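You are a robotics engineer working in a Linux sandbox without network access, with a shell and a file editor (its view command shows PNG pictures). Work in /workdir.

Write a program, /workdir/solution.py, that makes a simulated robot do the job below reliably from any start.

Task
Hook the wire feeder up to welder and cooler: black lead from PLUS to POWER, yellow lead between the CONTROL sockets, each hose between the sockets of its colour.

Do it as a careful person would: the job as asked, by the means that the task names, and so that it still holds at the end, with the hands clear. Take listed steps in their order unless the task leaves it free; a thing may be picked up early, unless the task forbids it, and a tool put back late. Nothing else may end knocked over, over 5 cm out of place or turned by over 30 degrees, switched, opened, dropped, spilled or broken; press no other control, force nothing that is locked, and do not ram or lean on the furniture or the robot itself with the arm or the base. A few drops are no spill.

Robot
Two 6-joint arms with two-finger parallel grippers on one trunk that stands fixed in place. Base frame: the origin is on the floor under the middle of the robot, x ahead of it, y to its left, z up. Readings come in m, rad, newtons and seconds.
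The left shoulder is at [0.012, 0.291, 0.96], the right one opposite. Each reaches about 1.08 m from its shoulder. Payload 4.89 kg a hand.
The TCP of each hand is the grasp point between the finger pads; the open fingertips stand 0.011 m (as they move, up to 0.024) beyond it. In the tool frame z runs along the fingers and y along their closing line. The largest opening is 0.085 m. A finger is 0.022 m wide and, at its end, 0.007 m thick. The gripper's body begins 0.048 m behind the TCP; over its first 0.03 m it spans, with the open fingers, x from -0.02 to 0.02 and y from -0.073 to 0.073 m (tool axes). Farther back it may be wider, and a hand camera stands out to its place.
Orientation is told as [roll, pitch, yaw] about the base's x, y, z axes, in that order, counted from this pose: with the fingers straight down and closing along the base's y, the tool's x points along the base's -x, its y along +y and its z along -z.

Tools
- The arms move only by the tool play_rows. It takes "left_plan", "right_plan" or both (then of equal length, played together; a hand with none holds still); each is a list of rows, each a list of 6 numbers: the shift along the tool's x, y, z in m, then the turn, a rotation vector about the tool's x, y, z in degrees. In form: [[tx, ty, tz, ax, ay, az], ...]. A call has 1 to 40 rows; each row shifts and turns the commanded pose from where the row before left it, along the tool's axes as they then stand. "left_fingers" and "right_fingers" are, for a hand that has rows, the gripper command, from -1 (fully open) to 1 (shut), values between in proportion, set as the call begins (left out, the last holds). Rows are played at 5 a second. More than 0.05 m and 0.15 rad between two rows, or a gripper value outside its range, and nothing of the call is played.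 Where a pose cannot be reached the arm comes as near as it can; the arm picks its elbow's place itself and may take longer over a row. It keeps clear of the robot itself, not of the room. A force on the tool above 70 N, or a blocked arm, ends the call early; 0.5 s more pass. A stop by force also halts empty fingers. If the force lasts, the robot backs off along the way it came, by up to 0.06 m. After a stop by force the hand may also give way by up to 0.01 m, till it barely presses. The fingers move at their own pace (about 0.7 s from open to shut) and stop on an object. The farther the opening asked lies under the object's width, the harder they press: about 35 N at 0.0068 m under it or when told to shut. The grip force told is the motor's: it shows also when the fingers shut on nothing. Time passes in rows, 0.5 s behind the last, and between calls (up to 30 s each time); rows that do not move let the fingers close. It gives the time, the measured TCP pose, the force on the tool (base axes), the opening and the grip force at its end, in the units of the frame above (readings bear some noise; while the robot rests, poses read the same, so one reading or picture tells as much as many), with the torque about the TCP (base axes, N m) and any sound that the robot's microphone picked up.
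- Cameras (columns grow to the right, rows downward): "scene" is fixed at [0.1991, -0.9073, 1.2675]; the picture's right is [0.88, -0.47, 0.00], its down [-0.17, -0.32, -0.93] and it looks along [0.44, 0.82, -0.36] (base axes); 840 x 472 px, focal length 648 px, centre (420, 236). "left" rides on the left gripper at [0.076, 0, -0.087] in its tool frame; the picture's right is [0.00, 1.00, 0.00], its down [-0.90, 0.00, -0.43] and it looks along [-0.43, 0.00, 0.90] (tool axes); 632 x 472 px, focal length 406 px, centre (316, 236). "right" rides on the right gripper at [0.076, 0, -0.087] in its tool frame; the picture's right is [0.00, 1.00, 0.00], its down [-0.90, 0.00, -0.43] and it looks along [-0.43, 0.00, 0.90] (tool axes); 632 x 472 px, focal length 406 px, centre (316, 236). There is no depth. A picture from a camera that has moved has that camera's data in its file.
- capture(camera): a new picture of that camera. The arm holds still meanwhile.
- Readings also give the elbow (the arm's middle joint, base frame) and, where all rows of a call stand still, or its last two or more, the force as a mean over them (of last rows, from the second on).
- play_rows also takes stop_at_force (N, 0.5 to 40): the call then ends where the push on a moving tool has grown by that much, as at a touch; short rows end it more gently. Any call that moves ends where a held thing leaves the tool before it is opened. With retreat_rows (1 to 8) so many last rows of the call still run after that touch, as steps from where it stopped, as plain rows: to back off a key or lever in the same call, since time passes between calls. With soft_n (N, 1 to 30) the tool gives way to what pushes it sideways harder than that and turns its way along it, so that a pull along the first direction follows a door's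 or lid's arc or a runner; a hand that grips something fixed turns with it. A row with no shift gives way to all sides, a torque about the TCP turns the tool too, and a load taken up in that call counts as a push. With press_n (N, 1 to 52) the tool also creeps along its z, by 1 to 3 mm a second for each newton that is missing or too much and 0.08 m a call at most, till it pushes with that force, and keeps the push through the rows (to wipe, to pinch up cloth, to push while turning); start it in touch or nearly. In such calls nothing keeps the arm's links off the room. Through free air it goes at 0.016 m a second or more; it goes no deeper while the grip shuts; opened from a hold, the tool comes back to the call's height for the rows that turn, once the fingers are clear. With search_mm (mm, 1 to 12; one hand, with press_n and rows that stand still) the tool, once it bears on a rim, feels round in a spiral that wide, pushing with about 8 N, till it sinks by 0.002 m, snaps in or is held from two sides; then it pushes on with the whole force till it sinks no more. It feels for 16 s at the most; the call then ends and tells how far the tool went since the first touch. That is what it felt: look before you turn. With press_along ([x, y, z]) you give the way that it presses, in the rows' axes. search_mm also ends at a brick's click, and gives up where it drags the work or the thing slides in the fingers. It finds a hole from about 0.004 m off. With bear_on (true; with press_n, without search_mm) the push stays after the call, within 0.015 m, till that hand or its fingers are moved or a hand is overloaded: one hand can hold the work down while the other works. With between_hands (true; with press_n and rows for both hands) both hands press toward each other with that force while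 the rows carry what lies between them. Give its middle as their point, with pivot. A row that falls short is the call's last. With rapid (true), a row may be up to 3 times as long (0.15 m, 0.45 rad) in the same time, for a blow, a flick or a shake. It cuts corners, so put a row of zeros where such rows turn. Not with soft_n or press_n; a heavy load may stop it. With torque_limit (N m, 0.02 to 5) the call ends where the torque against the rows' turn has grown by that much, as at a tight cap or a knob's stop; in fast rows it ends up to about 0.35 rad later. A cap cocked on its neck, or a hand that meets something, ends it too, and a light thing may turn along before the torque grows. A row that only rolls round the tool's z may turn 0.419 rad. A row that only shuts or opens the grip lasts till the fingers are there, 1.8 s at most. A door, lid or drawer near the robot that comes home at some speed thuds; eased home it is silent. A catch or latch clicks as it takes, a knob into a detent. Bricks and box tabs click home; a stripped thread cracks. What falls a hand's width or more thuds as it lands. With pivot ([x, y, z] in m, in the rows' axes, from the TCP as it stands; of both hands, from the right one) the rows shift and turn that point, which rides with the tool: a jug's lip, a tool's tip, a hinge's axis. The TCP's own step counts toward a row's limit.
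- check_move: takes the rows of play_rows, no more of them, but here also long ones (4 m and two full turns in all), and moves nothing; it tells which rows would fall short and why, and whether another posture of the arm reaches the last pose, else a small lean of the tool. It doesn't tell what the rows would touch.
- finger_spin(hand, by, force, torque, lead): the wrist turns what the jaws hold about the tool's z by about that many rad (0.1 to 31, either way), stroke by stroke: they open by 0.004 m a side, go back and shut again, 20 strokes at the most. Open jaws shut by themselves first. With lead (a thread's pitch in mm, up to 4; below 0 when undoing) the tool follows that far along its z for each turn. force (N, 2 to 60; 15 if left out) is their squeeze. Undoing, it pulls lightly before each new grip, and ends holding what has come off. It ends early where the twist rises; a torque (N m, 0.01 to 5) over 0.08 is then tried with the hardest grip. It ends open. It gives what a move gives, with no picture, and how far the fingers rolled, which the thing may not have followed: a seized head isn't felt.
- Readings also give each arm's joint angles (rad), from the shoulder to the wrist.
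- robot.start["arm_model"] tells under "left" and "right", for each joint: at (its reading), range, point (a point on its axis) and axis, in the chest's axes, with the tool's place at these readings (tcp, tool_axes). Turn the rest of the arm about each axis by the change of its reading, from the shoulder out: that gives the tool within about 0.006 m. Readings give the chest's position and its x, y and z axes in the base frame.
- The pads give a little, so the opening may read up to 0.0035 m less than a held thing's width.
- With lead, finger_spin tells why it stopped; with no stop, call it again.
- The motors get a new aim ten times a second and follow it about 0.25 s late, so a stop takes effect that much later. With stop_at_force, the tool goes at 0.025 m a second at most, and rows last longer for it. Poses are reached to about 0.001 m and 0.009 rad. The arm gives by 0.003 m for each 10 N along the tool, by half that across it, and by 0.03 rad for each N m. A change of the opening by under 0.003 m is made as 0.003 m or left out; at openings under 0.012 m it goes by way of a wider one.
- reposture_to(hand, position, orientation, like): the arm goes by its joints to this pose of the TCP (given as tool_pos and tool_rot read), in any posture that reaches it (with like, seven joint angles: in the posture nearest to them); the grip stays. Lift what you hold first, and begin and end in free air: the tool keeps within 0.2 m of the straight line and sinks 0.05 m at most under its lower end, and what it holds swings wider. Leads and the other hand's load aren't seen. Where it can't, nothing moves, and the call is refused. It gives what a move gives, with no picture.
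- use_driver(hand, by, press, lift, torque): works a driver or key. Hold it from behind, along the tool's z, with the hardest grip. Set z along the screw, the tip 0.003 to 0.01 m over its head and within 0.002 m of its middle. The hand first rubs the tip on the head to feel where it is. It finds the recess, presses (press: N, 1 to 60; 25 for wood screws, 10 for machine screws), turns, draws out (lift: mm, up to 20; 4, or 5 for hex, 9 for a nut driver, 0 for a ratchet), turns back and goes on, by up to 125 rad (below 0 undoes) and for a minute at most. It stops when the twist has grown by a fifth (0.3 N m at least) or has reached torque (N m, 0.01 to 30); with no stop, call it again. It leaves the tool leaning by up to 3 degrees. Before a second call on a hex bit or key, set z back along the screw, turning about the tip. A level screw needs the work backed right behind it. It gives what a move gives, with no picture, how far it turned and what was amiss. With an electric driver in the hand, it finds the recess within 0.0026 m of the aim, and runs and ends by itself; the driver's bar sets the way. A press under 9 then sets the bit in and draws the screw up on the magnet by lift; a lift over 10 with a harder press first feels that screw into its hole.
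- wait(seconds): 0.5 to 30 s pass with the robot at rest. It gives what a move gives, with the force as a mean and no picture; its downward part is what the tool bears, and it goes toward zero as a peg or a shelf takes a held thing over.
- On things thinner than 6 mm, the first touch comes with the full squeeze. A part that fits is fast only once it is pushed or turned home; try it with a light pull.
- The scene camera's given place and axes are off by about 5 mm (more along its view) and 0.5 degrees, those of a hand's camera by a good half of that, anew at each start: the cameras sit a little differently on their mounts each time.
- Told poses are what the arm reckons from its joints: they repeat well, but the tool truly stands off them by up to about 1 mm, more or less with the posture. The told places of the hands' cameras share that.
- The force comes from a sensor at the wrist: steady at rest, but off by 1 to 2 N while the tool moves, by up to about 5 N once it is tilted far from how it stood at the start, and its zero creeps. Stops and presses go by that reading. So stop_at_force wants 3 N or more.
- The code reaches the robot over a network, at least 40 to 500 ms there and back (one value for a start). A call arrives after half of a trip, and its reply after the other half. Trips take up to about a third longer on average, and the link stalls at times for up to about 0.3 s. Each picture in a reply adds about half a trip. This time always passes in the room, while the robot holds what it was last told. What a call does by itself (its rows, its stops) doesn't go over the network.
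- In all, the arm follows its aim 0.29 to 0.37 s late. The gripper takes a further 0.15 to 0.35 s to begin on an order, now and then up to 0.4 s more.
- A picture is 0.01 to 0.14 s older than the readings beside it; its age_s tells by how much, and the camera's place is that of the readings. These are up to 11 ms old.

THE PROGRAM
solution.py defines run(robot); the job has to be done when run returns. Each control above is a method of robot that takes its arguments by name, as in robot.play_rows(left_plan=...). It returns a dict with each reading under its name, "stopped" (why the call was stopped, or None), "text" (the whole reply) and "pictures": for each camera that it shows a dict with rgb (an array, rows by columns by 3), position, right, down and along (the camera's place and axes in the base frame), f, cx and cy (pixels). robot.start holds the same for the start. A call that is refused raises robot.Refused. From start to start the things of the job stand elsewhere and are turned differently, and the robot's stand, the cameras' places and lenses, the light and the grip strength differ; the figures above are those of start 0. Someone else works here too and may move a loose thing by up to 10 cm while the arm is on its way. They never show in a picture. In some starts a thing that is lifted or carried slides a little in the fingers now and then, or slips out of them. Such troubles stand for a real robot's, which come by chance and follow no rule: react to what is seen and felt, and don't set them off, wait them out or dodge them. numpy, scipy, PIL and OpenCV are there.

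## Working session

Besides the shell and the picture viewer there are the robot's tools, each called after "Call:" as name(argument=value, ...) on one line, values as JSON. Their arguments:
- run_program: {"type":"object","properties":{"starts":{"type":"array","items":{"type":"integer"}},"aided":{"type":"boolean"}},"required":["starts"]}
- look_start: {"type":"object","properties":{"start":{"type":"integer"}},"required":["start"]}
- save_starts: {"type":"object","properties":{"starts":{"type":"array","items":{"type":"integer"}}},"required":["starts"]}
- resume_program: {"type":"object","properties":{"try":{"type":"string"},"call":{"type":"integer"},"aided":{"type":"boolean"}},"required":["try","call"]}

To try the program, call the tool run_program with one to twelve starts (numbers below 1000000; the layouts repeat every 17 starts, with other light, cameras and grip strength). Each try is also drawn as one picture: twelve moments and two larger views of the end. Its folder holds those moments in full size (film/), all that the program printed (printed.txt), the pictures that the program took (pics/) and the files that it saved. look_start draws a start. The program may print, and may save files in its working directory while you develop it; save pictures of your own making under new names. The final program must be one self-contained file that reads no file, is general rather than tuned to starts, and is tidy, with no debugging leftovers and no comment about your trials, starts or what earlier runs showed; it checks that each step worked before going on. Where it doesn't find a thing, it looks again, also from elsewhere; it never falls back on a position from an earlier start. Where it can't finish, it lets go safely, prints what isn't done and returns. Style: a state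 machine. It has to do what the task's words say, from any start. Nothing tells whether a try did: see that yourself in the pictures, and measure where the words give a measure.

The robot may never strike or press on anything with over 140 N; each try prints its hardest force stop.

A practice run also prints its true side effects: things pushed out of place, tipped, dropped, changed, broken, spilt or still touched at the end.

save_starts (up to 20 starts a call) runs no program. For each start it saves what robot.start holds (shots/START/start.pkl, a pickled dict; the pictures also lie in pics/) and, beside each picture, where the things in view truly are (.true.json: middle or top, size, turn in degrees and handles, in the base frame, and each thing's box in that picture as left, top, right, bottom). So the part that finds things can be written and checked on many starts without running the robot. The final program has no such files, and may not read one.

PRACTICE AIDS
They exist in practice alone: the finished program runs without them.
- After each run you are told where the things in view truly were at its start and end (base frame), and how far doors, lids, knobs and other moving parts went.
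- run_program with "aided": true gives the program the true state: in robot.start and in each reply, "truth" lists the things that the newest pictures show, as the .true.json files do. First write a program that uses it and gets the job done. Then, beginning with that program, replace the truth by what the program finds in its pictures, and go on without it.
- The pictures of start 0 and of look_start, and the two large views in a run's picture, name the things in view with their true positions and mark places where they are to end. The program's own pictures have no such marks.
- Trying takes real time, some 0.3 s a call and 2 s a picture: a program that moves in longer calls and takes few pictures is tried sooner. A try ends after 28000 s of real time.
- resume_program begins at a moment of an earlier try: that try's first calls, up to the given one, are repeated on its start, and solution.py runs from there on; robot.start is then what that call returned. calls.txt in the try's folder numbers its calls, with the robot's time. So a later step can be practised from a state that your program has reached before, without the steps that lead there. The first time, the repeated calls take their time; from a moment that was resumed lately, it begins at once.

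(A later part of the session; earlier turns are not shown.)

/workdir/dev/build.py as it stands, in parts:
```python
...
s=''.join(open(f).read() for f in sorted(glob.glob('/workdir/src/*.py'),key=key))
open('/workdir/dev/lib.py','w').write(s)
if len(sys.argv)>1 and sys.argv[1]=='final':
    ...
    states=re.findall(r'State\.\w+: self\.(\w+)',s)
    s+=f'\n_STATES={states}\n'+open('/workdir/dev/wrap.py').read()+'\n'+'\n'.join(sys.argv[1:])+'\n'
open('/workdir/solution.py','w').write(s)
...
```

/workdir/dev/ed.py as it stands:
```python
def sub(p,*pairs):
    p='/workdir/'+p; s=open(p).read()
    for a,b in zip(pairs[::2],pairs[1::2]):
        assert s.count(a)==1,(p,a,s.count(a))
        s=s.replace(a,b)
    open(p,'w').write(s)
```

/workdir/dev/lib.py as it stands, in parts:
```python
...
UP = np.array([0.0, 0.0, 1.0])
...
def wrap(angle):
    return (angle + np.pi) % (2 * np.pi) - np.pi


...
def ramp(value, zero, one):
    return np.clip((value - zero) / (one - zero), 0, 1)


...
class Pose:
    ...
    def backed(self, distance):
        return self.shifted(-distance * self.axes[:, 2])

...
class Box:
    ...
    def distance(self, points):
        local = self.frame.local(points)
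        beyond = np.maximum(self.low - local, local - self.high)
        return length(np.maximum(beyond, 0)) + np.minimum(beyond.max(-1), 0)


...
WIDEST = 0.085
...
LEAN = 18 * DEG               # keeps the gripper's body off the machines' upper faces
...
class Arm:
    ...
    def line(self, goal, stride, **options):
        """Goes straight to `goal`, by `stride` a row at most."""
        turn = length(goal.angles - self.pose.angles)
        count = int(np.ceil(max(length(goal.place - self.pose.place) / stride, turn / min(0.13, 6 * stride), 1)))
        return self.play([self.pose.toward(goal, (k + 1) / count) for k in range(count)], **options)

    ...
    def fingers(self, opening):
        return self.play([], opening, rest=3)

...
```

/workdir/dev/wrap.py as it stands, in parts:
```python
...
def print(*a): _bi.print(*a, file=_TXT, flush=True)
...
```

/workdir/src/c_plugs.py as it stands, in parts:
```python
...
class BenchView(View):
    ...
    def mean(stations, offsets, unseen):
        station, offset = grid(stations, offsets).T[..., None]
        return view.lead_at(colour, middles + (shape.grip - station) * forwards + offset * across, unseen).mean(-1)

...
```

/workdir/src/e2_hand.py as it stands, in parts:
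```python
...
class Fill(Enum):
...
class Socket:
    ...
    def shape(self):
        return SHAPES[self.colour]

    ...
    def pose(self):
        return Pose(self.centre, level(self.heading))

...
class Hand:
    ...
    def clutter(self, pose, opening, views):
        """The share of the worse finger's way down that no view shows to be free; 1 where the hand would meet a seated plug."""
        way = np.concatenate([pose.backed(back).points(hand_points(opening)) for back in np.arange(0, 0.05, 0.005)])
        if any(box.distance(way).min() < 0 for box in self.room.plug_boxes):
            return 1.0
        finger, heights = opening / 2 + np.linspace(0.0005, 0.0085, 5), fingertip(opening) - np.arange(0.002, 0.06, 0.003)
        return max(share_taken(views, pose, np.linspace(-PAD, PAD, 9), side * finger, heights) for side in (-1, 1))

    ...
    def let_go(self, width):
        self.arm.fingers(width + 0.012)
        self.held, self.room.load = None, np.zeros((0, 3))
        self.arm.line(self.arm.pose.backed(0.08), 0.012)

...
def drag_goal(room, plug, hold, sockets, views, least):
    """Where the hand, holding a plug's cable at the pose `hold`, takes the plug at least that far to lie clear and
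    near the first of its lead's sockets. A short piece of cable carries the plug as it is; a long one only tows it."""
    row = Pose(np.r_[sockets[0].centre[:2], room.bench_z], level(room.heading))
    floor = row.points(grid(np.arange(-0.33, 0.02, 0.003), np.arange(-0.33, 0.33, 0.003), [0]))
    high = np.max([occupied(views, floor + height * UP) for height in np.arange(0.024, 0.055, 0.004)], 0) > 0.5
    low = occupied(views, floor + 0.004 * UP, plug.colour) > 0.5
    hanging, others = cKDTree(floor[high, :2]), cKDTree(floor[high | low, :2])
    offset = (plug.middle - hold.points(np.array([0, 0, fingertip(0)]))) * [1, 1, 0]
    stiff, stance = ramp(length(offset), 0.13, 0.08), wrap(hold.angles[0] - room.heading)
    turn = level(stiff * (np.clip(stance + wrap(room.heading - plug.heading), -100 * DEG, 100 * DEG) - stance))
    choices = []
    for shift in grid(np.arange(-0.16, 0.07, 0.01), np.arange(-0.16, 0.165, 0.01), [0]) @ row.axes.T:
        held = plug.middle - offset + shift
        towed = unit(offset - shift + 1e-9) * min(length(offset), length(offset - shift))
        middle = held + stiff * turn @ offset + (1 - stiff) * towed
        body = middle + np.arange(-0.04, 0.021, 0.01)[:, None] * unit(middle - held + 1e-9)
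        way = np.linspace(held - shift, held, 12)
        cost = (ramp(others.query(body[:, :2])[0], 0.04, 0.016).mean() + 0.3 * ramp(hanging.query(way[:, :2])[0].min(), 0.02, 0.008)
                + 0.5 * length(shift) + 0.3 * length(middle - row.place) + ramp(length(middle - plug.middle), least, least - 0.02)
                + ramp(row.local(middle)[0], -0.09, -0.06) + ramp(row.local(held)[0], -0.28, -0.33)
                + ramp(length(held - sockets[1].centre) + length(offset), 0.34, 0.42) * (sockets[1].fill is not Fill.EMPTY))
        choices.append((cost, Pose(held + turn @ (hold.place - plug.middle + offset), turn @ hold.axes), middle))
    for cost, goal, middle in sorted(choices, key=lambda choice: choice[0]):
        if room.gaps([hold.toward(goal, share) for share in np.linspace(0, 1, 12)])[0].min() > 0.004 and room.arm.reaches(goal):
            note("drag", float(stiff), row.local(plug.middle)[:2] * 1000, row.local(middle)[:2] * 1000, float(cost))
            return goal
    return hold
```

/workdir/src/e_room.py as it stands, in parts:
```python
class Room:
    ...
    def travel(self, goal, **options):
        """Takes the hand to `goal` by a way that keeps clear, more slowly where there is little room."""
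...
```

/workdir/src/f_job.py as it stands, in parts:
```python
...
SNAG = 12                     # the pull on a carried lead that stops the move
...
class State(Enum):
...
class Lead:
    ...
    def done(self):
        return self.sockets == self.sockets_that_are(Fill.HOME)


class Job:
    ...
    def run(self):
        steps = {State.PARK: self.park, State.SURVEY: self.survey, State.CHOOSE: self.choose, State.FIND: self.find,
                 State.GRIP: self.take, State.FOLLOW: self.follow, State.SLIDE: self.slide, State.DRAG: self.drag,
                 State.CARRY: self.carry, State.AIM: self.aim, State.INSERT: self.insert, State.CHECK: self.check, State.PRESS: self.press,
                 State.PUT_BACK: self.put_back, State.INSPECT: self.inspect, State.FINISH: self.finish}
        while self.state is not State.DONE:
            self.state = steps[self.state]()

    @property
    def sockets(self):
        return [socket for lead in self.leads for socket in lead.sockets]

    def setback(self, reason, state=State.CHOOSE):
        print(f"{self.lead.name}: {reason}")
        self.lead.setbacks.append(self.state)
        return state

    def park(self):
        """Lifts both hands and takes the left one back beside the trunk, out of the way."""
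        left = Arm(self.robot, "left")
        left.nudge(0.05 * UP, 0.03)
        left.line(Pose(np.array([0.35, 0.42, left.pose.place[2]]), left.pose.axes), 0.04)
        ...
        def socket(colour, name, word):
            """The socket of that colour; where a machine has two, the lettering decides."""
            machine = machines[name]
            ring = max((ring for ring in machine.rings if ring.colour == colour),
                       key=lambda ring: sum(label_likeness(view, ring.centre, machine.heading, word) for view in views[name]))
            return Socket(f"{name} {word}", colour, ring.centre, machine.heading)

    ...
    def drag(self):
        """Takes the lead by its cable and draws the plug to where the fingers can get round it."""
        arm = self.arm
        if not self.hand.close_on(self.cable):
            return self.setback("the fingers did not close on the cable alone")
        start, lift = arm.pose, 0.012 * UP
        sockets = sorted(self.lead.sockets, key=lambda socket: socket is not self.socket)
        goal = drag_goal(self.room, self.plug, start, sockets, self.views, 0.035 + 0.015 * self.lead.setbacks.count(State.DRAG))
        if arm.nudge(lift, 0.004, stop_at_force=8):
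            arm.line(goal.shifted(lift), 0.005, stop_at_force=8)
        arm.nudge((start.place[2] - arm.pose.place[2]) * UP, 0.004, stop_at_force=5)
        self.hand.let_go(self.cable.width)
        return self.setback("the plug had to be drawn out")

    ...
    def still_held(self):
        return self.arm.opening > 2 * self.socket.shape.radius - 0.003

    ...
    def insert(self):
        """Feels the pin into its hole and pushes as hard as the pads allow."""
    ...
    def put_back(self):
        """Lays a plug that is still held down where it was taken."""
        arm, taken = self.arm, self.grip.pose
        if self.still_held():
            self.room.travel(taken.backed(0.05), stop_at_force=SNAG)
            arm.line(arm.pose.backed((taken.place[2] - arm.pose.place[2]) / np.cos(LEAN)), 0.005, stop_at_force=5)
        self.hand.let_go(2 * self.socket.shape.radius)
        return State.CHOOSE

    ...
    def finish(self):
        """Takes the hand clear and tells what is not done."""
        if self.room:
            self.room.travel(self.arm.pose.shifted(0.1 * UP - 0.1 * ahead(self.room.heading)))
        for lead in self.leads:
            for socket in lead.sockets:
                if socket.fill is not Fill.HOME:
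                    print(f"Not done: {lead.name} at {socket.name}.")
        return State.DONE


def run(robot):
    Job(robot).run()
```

View /workdir/view/a.png

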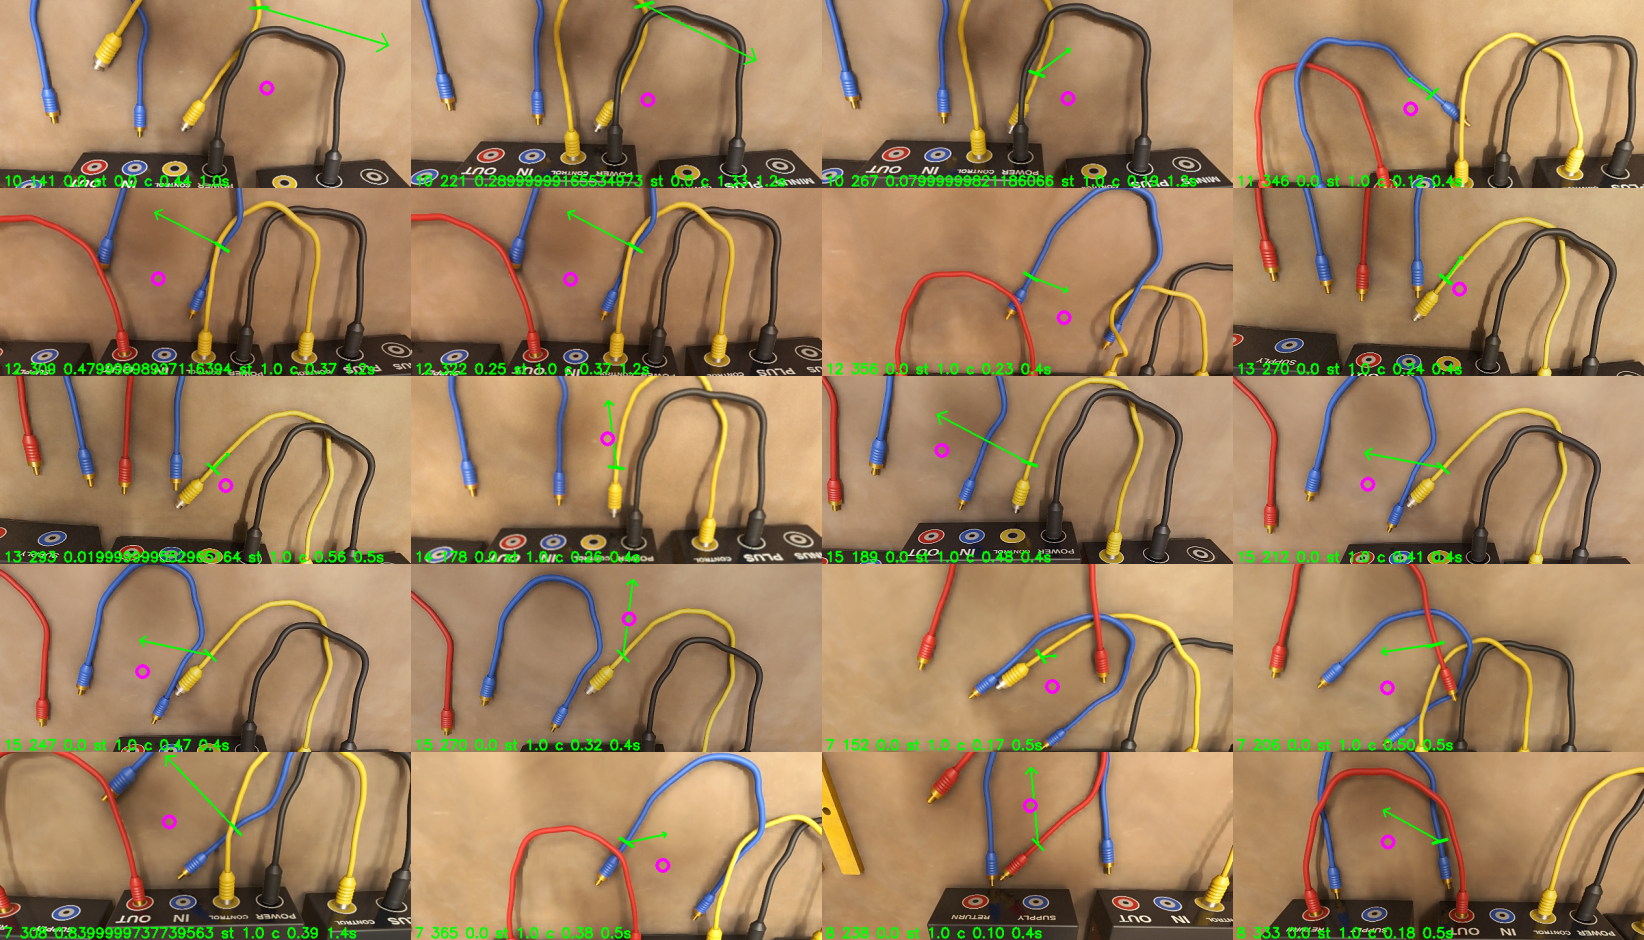

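```bash
cd /workdir; cat > /tmp/e6.py <<'E'
import sys; sys.path.insert(0,'/workdir/dev')
from ed import sub
sub('src/e2_hand.py','box.distance(way).min() < 0 for','box.distance(way).min() < -0.002 for',
'''        cost = (ramp(others.query(body[:, :2])[0], 0.04, 0.016).mean() + 0.3 * ramp(hanging.query(way[:, :2])[0].min(), 0.02, 0.008)
''','''        cost = (ramp(others.query(body[:, :2])[0], 0.04, 0.016).mean() + 0.3 * ramp(hanging.query(way[:, :2])[0].min(), 0.02, 0.008)
                + 0.1 * ramp(others.query(way[:, :2])[0].min(), 0.008, 0.003)
''')
sub('src/f_job.py','start, lift = arm.pose, 0.012 * UP','start, lift = arm.pose, 0.02 * UP',
'''            self.state = steps[self.state]()
''','''            try:
                self.state = steps[self.state]()
            except Exception as error:
                self.state = self.fault(error)

    def fault(self, error):
        """A refused call or a failed computation: the hand lets go safely and the job goes on where it can."""
        reason = f"{self.state.name} broke off ({error})"
        if self.lead is None or self.state is State.PUT_BACK:
            print(reason)
            return State.DONE if self.state is State.FINISH else State.FINISH
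        if self.state in (State.INSERT, State.PRESS):
            self.socket.fill = Fill.LOOSE
        return self.setback(reason, State.PUT_BACK)
''',
'''        """Lays a plug that is still held down where it was taken."""
        arm, taken = self.arm, self.grip.pose
        if self.still_held():
            self.room.travel(taken.backed(0.05), stop_at_force=SNAG)
            arm.line(arm.pose.backed((taken.place[2] - arm.pose.place[2]) / np.cos(LEAN)), 0.005, stop_at_force=5)
        self.hand.let_go(2 * self.socket.shape.radius)
''','''        """Lays a plug that is still carried down where it was taken, and lets go."""
        arm = self.arm
        if self.hand.held and self.socket.fill is Fill.EMPTY and self.still_held():
            self.room.travel(self.grip.pose.backed(0.05), stop_at_force=SNAG)
            arm.line(arm.pose.backed((self.grip.pose.place[2] - arm.pose.place[2]) / np.cos(LEAN)), 0.005, stop_at_force=5)
        if arm.opening < 0.04:
            self.hand.let_go(max(arm.opening, 2 * self.socket.shape.radius))
''',
'''        """Takes the hand clear and tells what is not done."""
        if self.room:
''','''        """Takes the hand clear and tells what is not done."""
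        self.lead = None
        self.arm.fingers(WIDEST)
        if self.room:
''')
sub('dev/wrap.py',"def run(robot):","""_f0 = Job.fault
def _f1(j, e): print(_tb.format_exc()); _bi.print('FAULT', _tb.format_exc()[-500:]); return _f0(j, e)
Job.fault = _f1
def run(robot):""")
E
python3 /tmp/e6.py; python3 dev/build.py
```

```text
1638 lines
```

Call:
run_program(starts=[27,29,32,24,25,30,17,18,19,26], aided=true)

```text
start 27: the program ran to its end; ended at 846 s after 384 calls; force stops 0; side effects: none; picture: runs/011_start27/film.png
truly, at the start (base frame, m): black lead middle [0.326, -0.005, 0.746]; black plug middle [0.417, 0.084, 0.75], turned -74.0 degrees; black plug middle [0.451, -0.032, 0.75], turned -74.0 degrees; yellow lead middle [0.535, -0.198, 0.746]; yellow plug middle [0.64, -0.119, 0.749], turned -79.0 degrees; yellow plug middle [0.65, -0.251, 0.75], turned -86.0 degrees; blue hose middle [0.641, -0.282, 0.745]; blue plug middle [0.698, -0.166, 0.748], turned -54.0 degrees; blue plug middle [0.765, -0.266, 0.748], turned -53.0 degrees; red hose middle [0.804, -0.42, 0.745]; red plug middle [0.882, -0.319, 0.748], turned -66.0 degrees; red plug middle [0.931, -0.428, 0.748], turned -66.0 degrees; welder middle [0.648, 0.185, 0.891], turned -40.0 degrees; wire feeder middle [0.821, -0.021, 0.808], turned -47.0 degrees
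truly, at the end (base frame, m): black lead middle [0.521, -0.073, 0.771]; black plug middle [0.55, 0.067, 0.785], turned -40.0 degrees; black plug middle [0.651, -0.063, 0.785], turned -48.0 degrees; yellow lead middle [0.563, -0.109, 0.776]; yellow plug middle [0.599, 0.027, 0.787], turned -41.0 degrees; yellow plug middle [0.69, -0.103, 0.786], turned -48.0 degrees; blue hose middle [0.728, -0.267, 0.768]; blue plug middle [0.732, -0.142, 0.785], turned -46.0 degrees; blue plug middle [0.871, -0.232, 0.785], turned -48.0 degrees; red hose middle [0.774, -0.315, 0.772]; red plug middle [0.771, -0.183, 0.786], turned -46.0 degrees; red plug middle [0.924, -0.291, 0.786], turned -49.0 degrees; welder middle [0.648, 0.185, 0.891], turned -40.0 degrees; wire feeder middle [0.821, -0.021, 0.808], turned -47.0 degrees
RESULT [] yel:DRAG rounds 1 clock 845

start 29: the program ran to its end; ended at 855 s after 429 calls; force stops 0; side effects: none; picture: runs/011_start29/film.png
truly, at the start (base frame, m): black lead middle [0.477, -0.118, 0.746]; black plug middle [0.543, -0.009, 0.75], turned -59.0 degrees; black plug middle [0.605, -0.112, 0.75], turned -59.0 degrees; yellow lead middle [0.68, -0.239, 0.744]; yellow plug middle [0.736, -0.125, 0.749], turned -55.0 degrees; yellow plug middle [0.805, -0.223, 0.749], turned -55.0 degrees; blue hose middle [0.727, -0.29, 0.747]; blue plug middle [0.777, -0.172, 0.748], turned -51.0 degrees; blue plug middle [0.852, -0.266, 0.748], turned -51.0 degrees; red hose middle [0.862, -0.419, 0.745]; red plug middle [0.938, -0.316, 0.748], turned -65.0 degrees; red plug middle [0.989, -0.425, 0.748], turned -65.0 degrees; welder middle [0.72, 0.173, 0.891], turned -41.0 degrees; wire feeder middle [0.9, -0.008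, 0.808], turned -49.0 degrees
truly, at the end (base frame, m): black lead middle [0.597, -0.073, 0.769]; black plug middle [0.62, 0.057, 0.785], turned -41.0 degrees; black plug middle [0.729, -0.045, 0.785], turned -49.0 degrees; yellow lead middle [0.64, -0.111, 0.773]; yellow plug middle [0.67, 0.017, 0.786], turned -41.0 degrees; yellow plug middle [0.767, -0.086, 0.786], turned -49.0 degrees; blue hose middle [0.788, -0.261, 0.773]; blue plug middle [0.807, -0.126, 0.786], turned -48.0 degrees; blue plug middle [0.927, -0.248, 0.786], turned -47.0 degrees; red hose middle [0.834, -0.309, 0.769]; red plug middle [0.844, -0.168, 0.786], turned -47.0 degrees; red plug middle [0.98, -0.307, 0.786], turned -49.0 degrees; welder middle [0.72, 0.173, 0.891], turned -41.0 degrees; wire feeder middle [0.9, -0.008, 0.808], turned -49.0 degrees
RESULT [] blu:DRAG blu:DRAG rounds 1 clock 855

start 32: the program ran to its end; ended at 1037 s after 505 calls; force stops 0; side effects: none; picture: runs/011_start32/film.png
truly, at the start (base frame, m): black lead middle [0.447, 0.076, 0.746]; black plug middle [0.533, 0.17, 0.75], turned -71.0 degrees; black plug middle [0.573, 0.056, 0.75], turned -71.0 degrees; yellow lead middle [0.613, -0.072, 0.744]; yellow plug middle [0.674, 0.038, 0.749], turned -57.0 degrees; yellow plug middle [0.739, -0.063, 0.749], turned -57.0 degrees; blue hose middle [0.715, -0.214, 0.745]; blue plug middle [0.806, -0.124, 0.748], turned -73.0 degrees; blue plug middle [0.84, -0.239, 0.748], turned -73.0 degrees; red hose middle [0.852, -0.358, 0.745]; red plug middle [0.932, -0.259, 0.748], turned -67.0 degrees; red plug middle [0.979, -0.369, 0.748], turned -67.0 degrees; welder middle [0.774, 0.224, 0.891], turned -45.0 degrees
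truly, at the end (base frame, m): black lead middle [0.618, -0.021, 0.772]; black plug middle [0.665, 0.116, 0.785], turned -45.0 degrees; black plug middle [0.741, -0.017, 0.786], turned -48.0 degrees; yellow lead middle [0.661, -0.055, 0.763]; yellow plug middle [0.711, 0.072, 0.785], turned -46.0 degrees; yellow plug middle [0.781, -0.057, 0.785], turned -46.0 degrees; blue hose middle [0.826, -0.216, 0.771]; blue plug middle [0.823, -0.095, 0.786], turned -46.0 degrees; blue plug middle [0.972, -0.175, 0.786], turned -49.0 degrees; red hose middle [0.87, -0.264, 0.775]; red plug middle [0.862, -0.136, 0.786], turned -45.0 degrees; red plug middle [1.024, -0.236, 0.785], turned -50.0 degrees; welder middle [0.774, 0.224, 0.891], turned -45.0 degrees; wire feeder middle [0.911, 0.027, 0.808], turned -47.0 degrees
RESULT [] bla:FIND yel:DRAG red:INSERT red:INSERT blu:INSERT rounds 1 clock 1037

start 24: the program ran to its end; ended at 922 s after 429 calls; force stops 0; side effects: none; picture: runs/011_start24/film.png
truly, at the start (base frame, m): black lead middle [0.488, -0.034, 0.746]; black plug middle [0.467, 0.092, 0.75], turned -19.0 degrees; black plug middle [0.581, 0.053, 0.75], turned -19.0 degrees; yellow lead middle [0.616, -0.258, 0.744]; yellow plug middle [0.648, -0.136, 0.749], turned -43.0 degrees; yellow plug middle [0.735, -0.218, 0.749], turned -43.0 degrees; blue hose middle [0.666, -0.255, 0.747]; blue plug middle [0.708, -0.133, 0.748], turned -46.0 degrees; blue plug middle [0.789, -0.222, 0.748], turned -47.0 degrees; red hose middle [0.66, -0.379, 0.75]; red plug middle [0.677, -0.253, 0.75], turned -38.0 degrees; red plug middle [0.778, -0.326, 0.748], turned -37.0 degrees; welder middle [0.69, 0.206, 0.891], turned -45.0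 degrees; wire feeder middle [0.856, 0.023, 0.808], turned -46.0 degrees
truly, at the end (base frame, m): black lead middle [0.557, -0.041, 0.769]; black plug middle [0.583, 0.096, 0.785], turned -44.0 degrees; black plug middle [0.688, -0.026, 0.785], turned -46.0 degrees; yellow lead middle [0.6, -0.08, 0.773]; yellow plug middle [0.629, 0.052, 0.786], turned -44.0 degrees; yellow plug middle [0.729, -0.064, 0.785], turned -46.0 degrees; blue hose middle [0.752, -0.228, 0.77]; blue plug middle [0.772, -0.101, 0.786], turned -45.0 degrees; blue plug middle [0.889, -0.202, 0.785], turned -50.0 degrees; red hose middle [0.821, -0.263, 0.829]; red plug middle [0.811, -0.14, 0.785], turned -47.0 degrees; red plug middle [0.94, -0.263, 0.786], turned -50.0 degrees; welder middle [0.69, 0.206, 0.891], turned -45.0 degrees; wire feeder middle [0.857, 0.023, 0.808], turned -45.0 degrees
RESULT [] bla:FIND blu:DRAG blu:INSERT rounds 1 clock 922

start 25: the program ran to its end; ended at 760 s after 411 calls; force stops 0; side effects: none; picture: runs/011_start25/film.png
truly, at the start (base frame, m): black lead middle [0.354, -0.119, 0.745]; black plug middle [0.399, 0.0, 0.75], turned -49.0 degrees; black plug middle [0.478, -0.09, 0.75], turned -49.0 degrees; yellow lead middle [0.573, -0.205, 0.744]; yellow plug middle [0.562, -0.08, 0.749], turned -23.0 degrees; yellow plug middle [0.672, -0.127, 0.749], turned -23.0 degrees; blue hose middle [0.756, -0.344, 0.747]; blue plug middle [0.764, -0.209, 0.748], turned -32.0 degrees; blue plug middle [0.889, -0.306, 0.748], turned -47.0 degrees; red hose middle [0.747, -0.348, 0.747]; red plug middle [0.867, -0.287, 0.748], turned -89.0 degrees; red plug middle [0.851, -0.417, 0.748], turned -92.0 degrees; welder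 middle [0.655, 0.186, 0.891], turned -43.0 degrees; wire feeder middle [0.819, -0.003, 0.808], turned -45.0 degrees
truly, at the end (base frame, m): black lead middle [0.521, -0.065, 0.773]; black plug middle [0.551, 0.073, 0.785], turned -42.0 degrees; black plug middle [0.65, -0.051, 0.786], turned -47.0 degrees; yellow lead middle [0.566, -0.102, 0.766]; yellow plug middle [0.599, 0.031, 0.785], turned -43.0 degrees; yellow plug middle [0.691, -0.09, 0.786], turned -46.0 degrees; blue hose middle [0.724, -0.269, 0.768]; blue plug middle [0.734, -0.127, 0.786], turned -45.0 degrees; blue plug middle [0.857, -0.251, 0.785], turned -45.0 degrees; red hose middle [0.768, -0.31, 0.767]; red plug middle [0.773, -0.167, 0.786], turned -44.0 degrees; red plug middle [0.913, -0.308, 0.786], turned -46.0 degrees; welder middle [0.655, 0.186, 0.891], turned -43.0 degrees; wire feeder middle [0.819, -0.003, 0.808], turned -45.0 degrees
RESULT [] red:DRAG blu:FOLLOW rounds 1 clock 760

start 30: the program ran to its end; ended at 778 s after 428 calls; force stops 0; side effects: none; picture: runs/011_start30/film.png
truly, at the start (base frame, m): black lead middle [0.456, -0.057, 0.746]; black plug middle [0.466, 0.07, 0.75], turned -33.0 degrees; black plug middle [0.567, 0.005, 0.75], turned -33.0 degrees; yellow lead middle [0.56, -0.16, 0.744]; yellow plug middle [0.621, -0.05, 0.749], turned -57.0 degrees; yellow plug middle [0.686, -0.151, 0.749], turned -57.0 degrees; blue hose middle [0.705, -0.316, 0.745]; blue plug middle [0.735, -0.191, 0.748], turned -41.0 degrees; blue plug middle [0.824, -0.272, 0.748], turned -41.0 degrees; red hose middle [0.743, -0.353, 0.747]; red plug middle [0.794, -0.234, 0.748], turned -50.0 degrees; red plug middle [0.863, -0.325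, 0.748], turned -47.0 degrees; welder middle [0.704, 0.197, 0.891], turned -30.0 degrees; wire feeder middle [0.884, 0.0, 0.808], turned -43.0 degrees
truly, at the end (base frame, m): black lead middle [0.599, -0.078, 0.772]; black plug middle [0.626, 0.065, 0.786], turned -31.0 degrees; black plug middle [0.718, -0.056, 0.785], turned -43.0 degrees; yellow lead middle [0.647, -0.106, 0.767]; yellow plug middle [0.682, 0.034, 0.786], turned -31.0 degrees; yellow plug middle [0.761, -0.092, 0.786], turned -43.0 degrees; blue hose middle [0.779, -0.265, 0.771]; blue plug middle [0.805, -0.127, 0.786], turned -42.0 degrees; blue plug middle [0.909, -0.25, 0.786], turned -44.0 degrees; red hose middle [0.829, -0.31, 0.774]; red plug middle [0.846, -0.165, 0.786], turned -42.0 degrees; red plug middle [0.967, -0.305, 0.786], turned -45.0 degrees; welder middle [0.704, 0.197, 0.891], turned -30.0 degrees; wire feeder middle [0.884, 0.0, 0.808], turned -43.0 degrees
RESULT [] yel:CARRY red:INSERT blu:INSERT rounds 1 clock 778

start 17: the program ran to its end; ended at 695 s after 359 calls; force stops 0; side effects: none; picture: runs/011_start17/film.png
truly, at the start (base frame, m): black lead middle [0.404, -0.072, 0.746]; black plug middle [0.479, 0.032, 0.75], turned -64.0 degrees; black plug middle [0.532, -0.076, 0.75], turned -64.0 degrees; yellow lead middle [0.618, -0.322, 0.744]; yellow plug middle [0.668, -0.206, 0.749], turned -51.0 degrees; yellow plug middle [0.742, -0.301, 0.749], turned -50.0 degrees; blue hose middle [0.698, -0.359, 0.747]; blue plug middle [0.712, -0.232, 0.748], turned -34.0 degrees; blue plug middle [0.811, -0.298, 0.748], turned -34.0 degrees; red hose middle [0.799, -0.444, 0.745]; red plug middle [0.87, -0.337, 0.748],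 turned -61.0 degrees; red plug middle [0.926, -0.443, 0.748], turned -62.0 degrees; welder middle [0.682, 0.138, 0.891], turned -45.0 degrees; wire feeder middle [0.87, -0.026, 0.808], turned -47.0 degrees
truly, at the end (base frame, m): black lead middle [0.563, -0.101, 0.767]; black plug middle [0.574, 0.028, 0.785], turned -44.0 degrees; black plug middle [0.7, -0.07, 0.785], turned -47.0 degrees; yellow lead middle [0.63, -0.154, 0.772]; yellow plug middle [0.621, -0.015, 0.786], turned -43.0 degrees; yellow plug middle [0.741, -0.11, 0.786], turned -45.0 degrees; blue hose middle [0.753, -0.253, 0.777]; blue plug middle [0.781, -0.147, 0.786], turned -48.0 degrees; blue plug middle [0.908, -0.252, 0.786], turned -55.0 degrees; red hose middle [0.81, -0.326, 0.771]; red plug middle [0.82, -0.189, 0.786], turned -45.0 degrees; red plug middle [0.957, -0.316, 0.786], turned -53.0 degrees; welder middle [0.682, 0.138, 0.891], turned -45.0 degrees
RESULT []  rounds 1 clock 694

start 18: the program ran to its end; ended at 685 s after 362 calls; force stops 0; side effects: none; picture: runs/011_start18/film.png
truly, at the start (base frame, m): black lead middle [0.458, -0.143, 0.745]; black plug middle [0.484, -0.018, 0.75], turned -40.0 degrees; black plug middle [0.576, -0.095, 0.75], turned -40.0 degrees; yellow lead middle [0.64, -0.204, 0.744]; yellow plug middle [0.669, -0.081, 0.749], turned -42.0 degrees; yellow plug middle [0.759, -0.161, 0.749], turned -43.0 degrees; blue hose middle [0.691, -0.26, 0.747]; blue plug middle [0.689, -0.131, 0.748], turned -27.0 degrees; blue plug middle [0.797, -0.19, 0.748], turned -28.0 degrees; red hose middle [0.654, -0.288, 0.749]; red plug middle [0.78, -0.277, 0.75], turned -111.0 degrees; red plug middle [0.746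, -0.359, 0.748], turned -97.0 degrees; welder middle [0.698, 0.226, 0.891], turned -40.0 degrees
truly, at the end (base frame, m): black lead middle [0.562, -0.028, 0.77]; black plug middle [0.599, 0.11, 0.786], turned -40.0 degrees; black plug middle [0.687, -0.018, 0.785], turned -48.0 degrees; yellow lead middle [0.607, -0.066, 0.773]; yellow plug middle [0.649, 0.07, 0.786], turned -40.0 degrees; yellow plug middle [0.727, -0.057, 0.785], turned -46.0 degrees; blue hose middle [0.751, -0.229, 0.77]; blue plug middle [0.768, -0.096, 0.786], turned -46.0 degrees; blue plug middle [0.889, -0.209, 0.786], turned -46.0 degrees; red hose middle [0.799, -0.276, 0.773]; red plug middle [0.808, -0.136, 0.786], turned -45.0 degrees; red plug middle [0.943, -0.266, 0.786], turned -47.0 degrees; welder middle [0.698, 0.226, 0.891], turned -40.0 degrees; wire feeder middle [0.857, 0.027, 0.808], turned -47.0 degrees
RESULT []  rounds 1 clock 685

start 19: the program ran to its end; ended at 710 s after 390 calls; force stops 0; side effects: none; picture: runs/011_start19/film.png
truly, at the start (base frame, m): black lead middle [0.394, 0.012, 0.746]; black plug middle [0.448, 0.123, 0.75], turned -54.0 degrees; black plug middle [0.514, 0.044, 0.75], turned -47.0 degrees; yellow lead middle [0.51, -0.088, 0.744]; yellow plug middle [0.59, 0.01, 0.749], turned -68.0 degrees; yellow plug middle [0.636, -0.101, 0.749], turned -66.0 degrees; blue hose middle [0.695, -0.286, 0.745]; blue plug middle [0.732, -0.164, 0.748], turned -45.0 degrees; blue plug middle [0.817, -0.249, 0.748], turned -45.0 degrees; red hose middle [0.839, -0.325, 0.745]; red plug middle [0.885, -0.206, 0.748], turned -49.0 degrees; red plug middle [0.964, -0.297, 0.748], turned -49.0 degrees; welder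 middle [0.689, 0.21, 0.891], turned -43.0 degrees; wire feeder middle [0.864, 0.037, 0.808], turned -47.0 degrees
truly, at the end (base frame, m): black lead middle [0.562, -0.034, 0.772]; black plug middle [0.584, 0.098, 0.785], turned -42.0 degrees; black plug middle [0.694, -0.008, 0.785], turned -47.0 degrees; yellow lead middle [0.605, -0.067, 0.761]; yellow plug middle [0.632, 0.056, 0.785], turned -43.0 degrees; yellow plug middle [0.735, -0.047, 0.785], turned -47.0 degrees; blue hose middle [0.771, -0.211, 0.769]; blue plug middle [0.777, -0.085, 0.786], turned -46.0 degrees; blue plug middle [0.913, -0.178, 0.785], turned -48.0 degrees; red hose middle [0.817, -0.258, 0.772]; red plug middle [0.815, -0.126, 0.786], turned -45.0 degrees; red plug middle [0.966, -0.237, 0.786], turned -50.0 degrees; welder middle [0.689, 0.21, 0.891], turned -43.0 degrees; wire feeder middle [0.864, 0.037, 0.808], turned -46.0 degrees
RESULT [] red:INSERT rounds 1 clock 710

start 26: the program ran to its end; ended at 938 s after 412 calls; force stops 0; side effects: none; picture: runs/011_start26/film.png
truly, at the start (base frame, m): black lead middle [0.536, -0.044, 0.747]; black plug middle [0.59, 0.071, 0.75], turned -53.0 degrees; black plug middle [0.663, -0.024, 0.75], turned -53.0 degrees; yellow lead middle [0.597, -0.114, 0.745]; yellow plug middle [0.606, 0.011, 0.749], turned -33.0 degrees; yellow plug middle [0.707, -0.053, 0.75], turned -32.0 degrees; blue hose middle [0.697, -0.168, 0.747]; blue plug middle [0.778, -0.072, 0.748], turned -69.0 degrees; blue plug middle [0.826, -0.186, 0.748], turned -71.0 degrees; red hose middle [0.796, -0.304, 0.745]; red plug middle [0.897, -0.226, 0.748], turned -80.0 degrees; red plug middle [0.917, -0.344, 0.748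], turned -80.0 degrees; welder middle [0.736, 0.262, 0.891], turned -42.0 degrees
truly, at the end (base frame, m): black lead middle [0.598, 0.01, 0.771]; black plug middle [0.632, 0.148, 0.785], turned -42.0 degrees; black plug middle [0.723, 0.022, 0.785], turned -46.0 degrees; yellow lead middle [0.645, -0.028, 0.762]; yellow plug middle [0.681, 0.106, 0.785], turned -42.0 degrees; yellow plug middle [0.765, -0.017, 0.785], turned -44.0 degrees; blue hose middle [0.787, -0.195, 0.771]; blue plug middle [0.807, -0.053, 0.786], turned -44.0 degrees; blue plug middle [0.921, -0.185, 0.786], turned -42.0 degrees; red hose middle [0.839, -0.24, 0.775]; red plug middle [0.847, -0.093, 0.786], turned -44.0 degrees; red plug middle [0.98, -0.238, 0.786], turned -43.0 degrees; welder middle [0.736, 0.262, 0.891], turned -42.0 degrees; wire feeder middle [0.891, 0.071, 0.808], turned -45.0 degrees
RESULT [] red:INSERT blu:DRAG rounds 1 clock 938
```

```bash
cd /workdir; for s in 17 18 19 24 25 26 27 29 30 32; do echo -n "$s: "; grep -E "\] socket " runs/011_start$s/log.txt | tail -8 | awk '{printf "%s ", $5}'; echo -n " | "; grep -o -E "(follow|slide|drag) -> [A-Z]+" runs/011_start$s/log.txt | tr '\n' ';'; echo; done; for s in 24 32; do grep -B4 -A3 -E "black lead:" runs/011_start$s/log.txt | sed -E 's/^ +//' | cut -c1-170; echo; done; grep -B8 -A2 "blue hose:" runs/011_start25/log.txt | cut -c1-150 | head -14; grep -B4 "yellow lead:" runs/011_start30/log.txt | cut -c1-150
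```

```text
17: 0.1 -0.4 -0.8 -0.9 -0.5 0.9 -0.7 -0.5  | follow -> SLIDE;slide -> CARRY;
18: -1.4 0.0 -0.5 -1.8 -1.8 -0.7 -0.3 1.0  | 
19: -0.3 -1.2 -0.1 -0.2 -0.7 -0.3 -1.1 0.4  | 
24: -0.9 -0.5 0.6 0.5 -0.2 -0.1 -1.4 -0.0  | follow -> SLIDE;slide -> CARRY;follow -> DRAG;drag -> CHOOSE;follow -> SLIDE;slide -> CARRY;
25: -0.8 -0.7 -0.5 -0.3 -0.5 0.7 -0.3 0.8  | follow -> DRAG;drag -> CHOOSE;follow -> SLIDE;slide -> CARRY;follow -> CHOOSE;
26: 0.1 0.1 0.3 0.2 -0.5 1.2 -0.8 0.0  | follow -> DRAG;drag -> CHOOSE;
27: -0.4 -0.7 -0.4 -1.2 -0.9 0.6 -0.6 0.8  | follow -> DRAG;drag -> CHOOSE;
29: 0.1 -0.1 0.0 0.2 -0.3 0.6 -0.2 0.1  | follow -> DRAG;drag -> CHOOSE;follow -> DRAG;drag -> CHOOSE;follow -> SLIDE;slide -> CARRY;
30: -0.2 -0.6 0.2 0.2 0.1 0.8 -0.1 0.4  | follow -> SLIDE;slide -> CARRY;
32: -0.4 -0.4 0.5 0.1 -0.3 0.7 0.1 0.4  | follow -> DRAG;drag -> CHOOSE;
[69] t=141 insert -> CHOOSE
[72] search black sc 0.86 at [-146, 16, 10] w.PLUS h 44 p 0 err [-0.8, 0.7, 0.3] h 0.4 p 0.0
[72] pair_up welder PLUS; black sc 0.86 at [-146, 16, 10] w.PLUS h 44 p 0 err [-0.8, 0.7, 0.3] h 0.4 p 0.0
[76] likeness 0.43224373 black sc 0.98 at [-146, 16, 10] w.PLUS h 44 p -0 err [-0.5, 0.7, 0.3] h 0.1 p 0.0
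black lead: the plug did not show at a close look
[76] t=154 find -> CHOOSE
[79] search black sc 0.90 at [-146, 15, 10] w.PLUS h 44 p 0 err [-1.1, 0.4, 0.3] h 0.7 p 0.0
[79] pair_up welder PLUS; black sc 0.90 at [-146, 15, 10] w.PLUS h 44 p 0 err [-1.1, 0.4, 0.3] h 0.7 p 0.0

[72] t=136 insert -> CHOOSE
[75] search black sc 0.89 at [-176, 30, 10] w.PLUS h 46 p 0 err [1.2, -0.2, 0.4] h -0.1 p 0.0
[75] pair_up welder PLUS; black sc 0.89 at [-176, 30, 10] w.PLUS h 46 p 0 err [1.2, -0.2, 0.4] h -0.1 p 0.0
[79] likeness 0.43414247 black sc 0.99 at [-177, 30, 10] w.PLUS h 46 p 0 err [1.1, 0.2, 0.4] h -0.7 p 0.0
black lead: the plug did not show at a close look
[79] t=148 find -> CHOOSE
[82] search black sc 0.81 at [-176, 29, 10] w.PLUS h 48 p 0 err [0.2, -1.1, 0.4] h 1.4 p 0.0
[82] pair_up welder PLUS; black sc 0.81 at [-176, 29, 10] w.PLUS h 48 p 0 err [0.2, -1.1, 0.4] h 1.4 p 0.0

[315] t=572 insert -> CHOOSE
   [320] search blue sc 0.98 at [-27, -96, 8] c.SUPPLY h -36 p -0 err [1.3, -0.4, 0.8] h 0.2 p 0.0
   [320] pair_up cooler SUPPLY; blue sc 0.98 at [-27, -96, 8] c.SUPPLY h -36 p -0 err [1.3, -0.4, 0.8] h 0.2 p 0.0
   [324] likeness 0.93999994 blue sc 0.94 at [-27, -96, 8] c.SUPPLY h -36 p -0 err [1.2, -0.5, 0.8] h 0.4 p 0.0
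   [324] plug_grip grip open 28 lean 28 clutter 2.00
[324] t=588 find -> FOLLOW
   [328] cable grip open 13 lean 6 clutter 0.32 152.1
   [335] touch True 2.5
blue hose: no place to take the cable
[336] t=611 follow -> CHOOSE
   [339] search blue sc 0.98 at [-29, -58, 8] c.SUPPLY h -31 p -0 err [1.1, 0.6, 0.8] h 0.1 p 0.0
   [117] touch True 0.4
   [119] opening 18.7
[119] t=208 take -> CARRY
   [120] stop: stopped in row 6 (right hand): the held thing left the tool; the comma heard: None 
yellow lead: the plug slipped from the fingers
```

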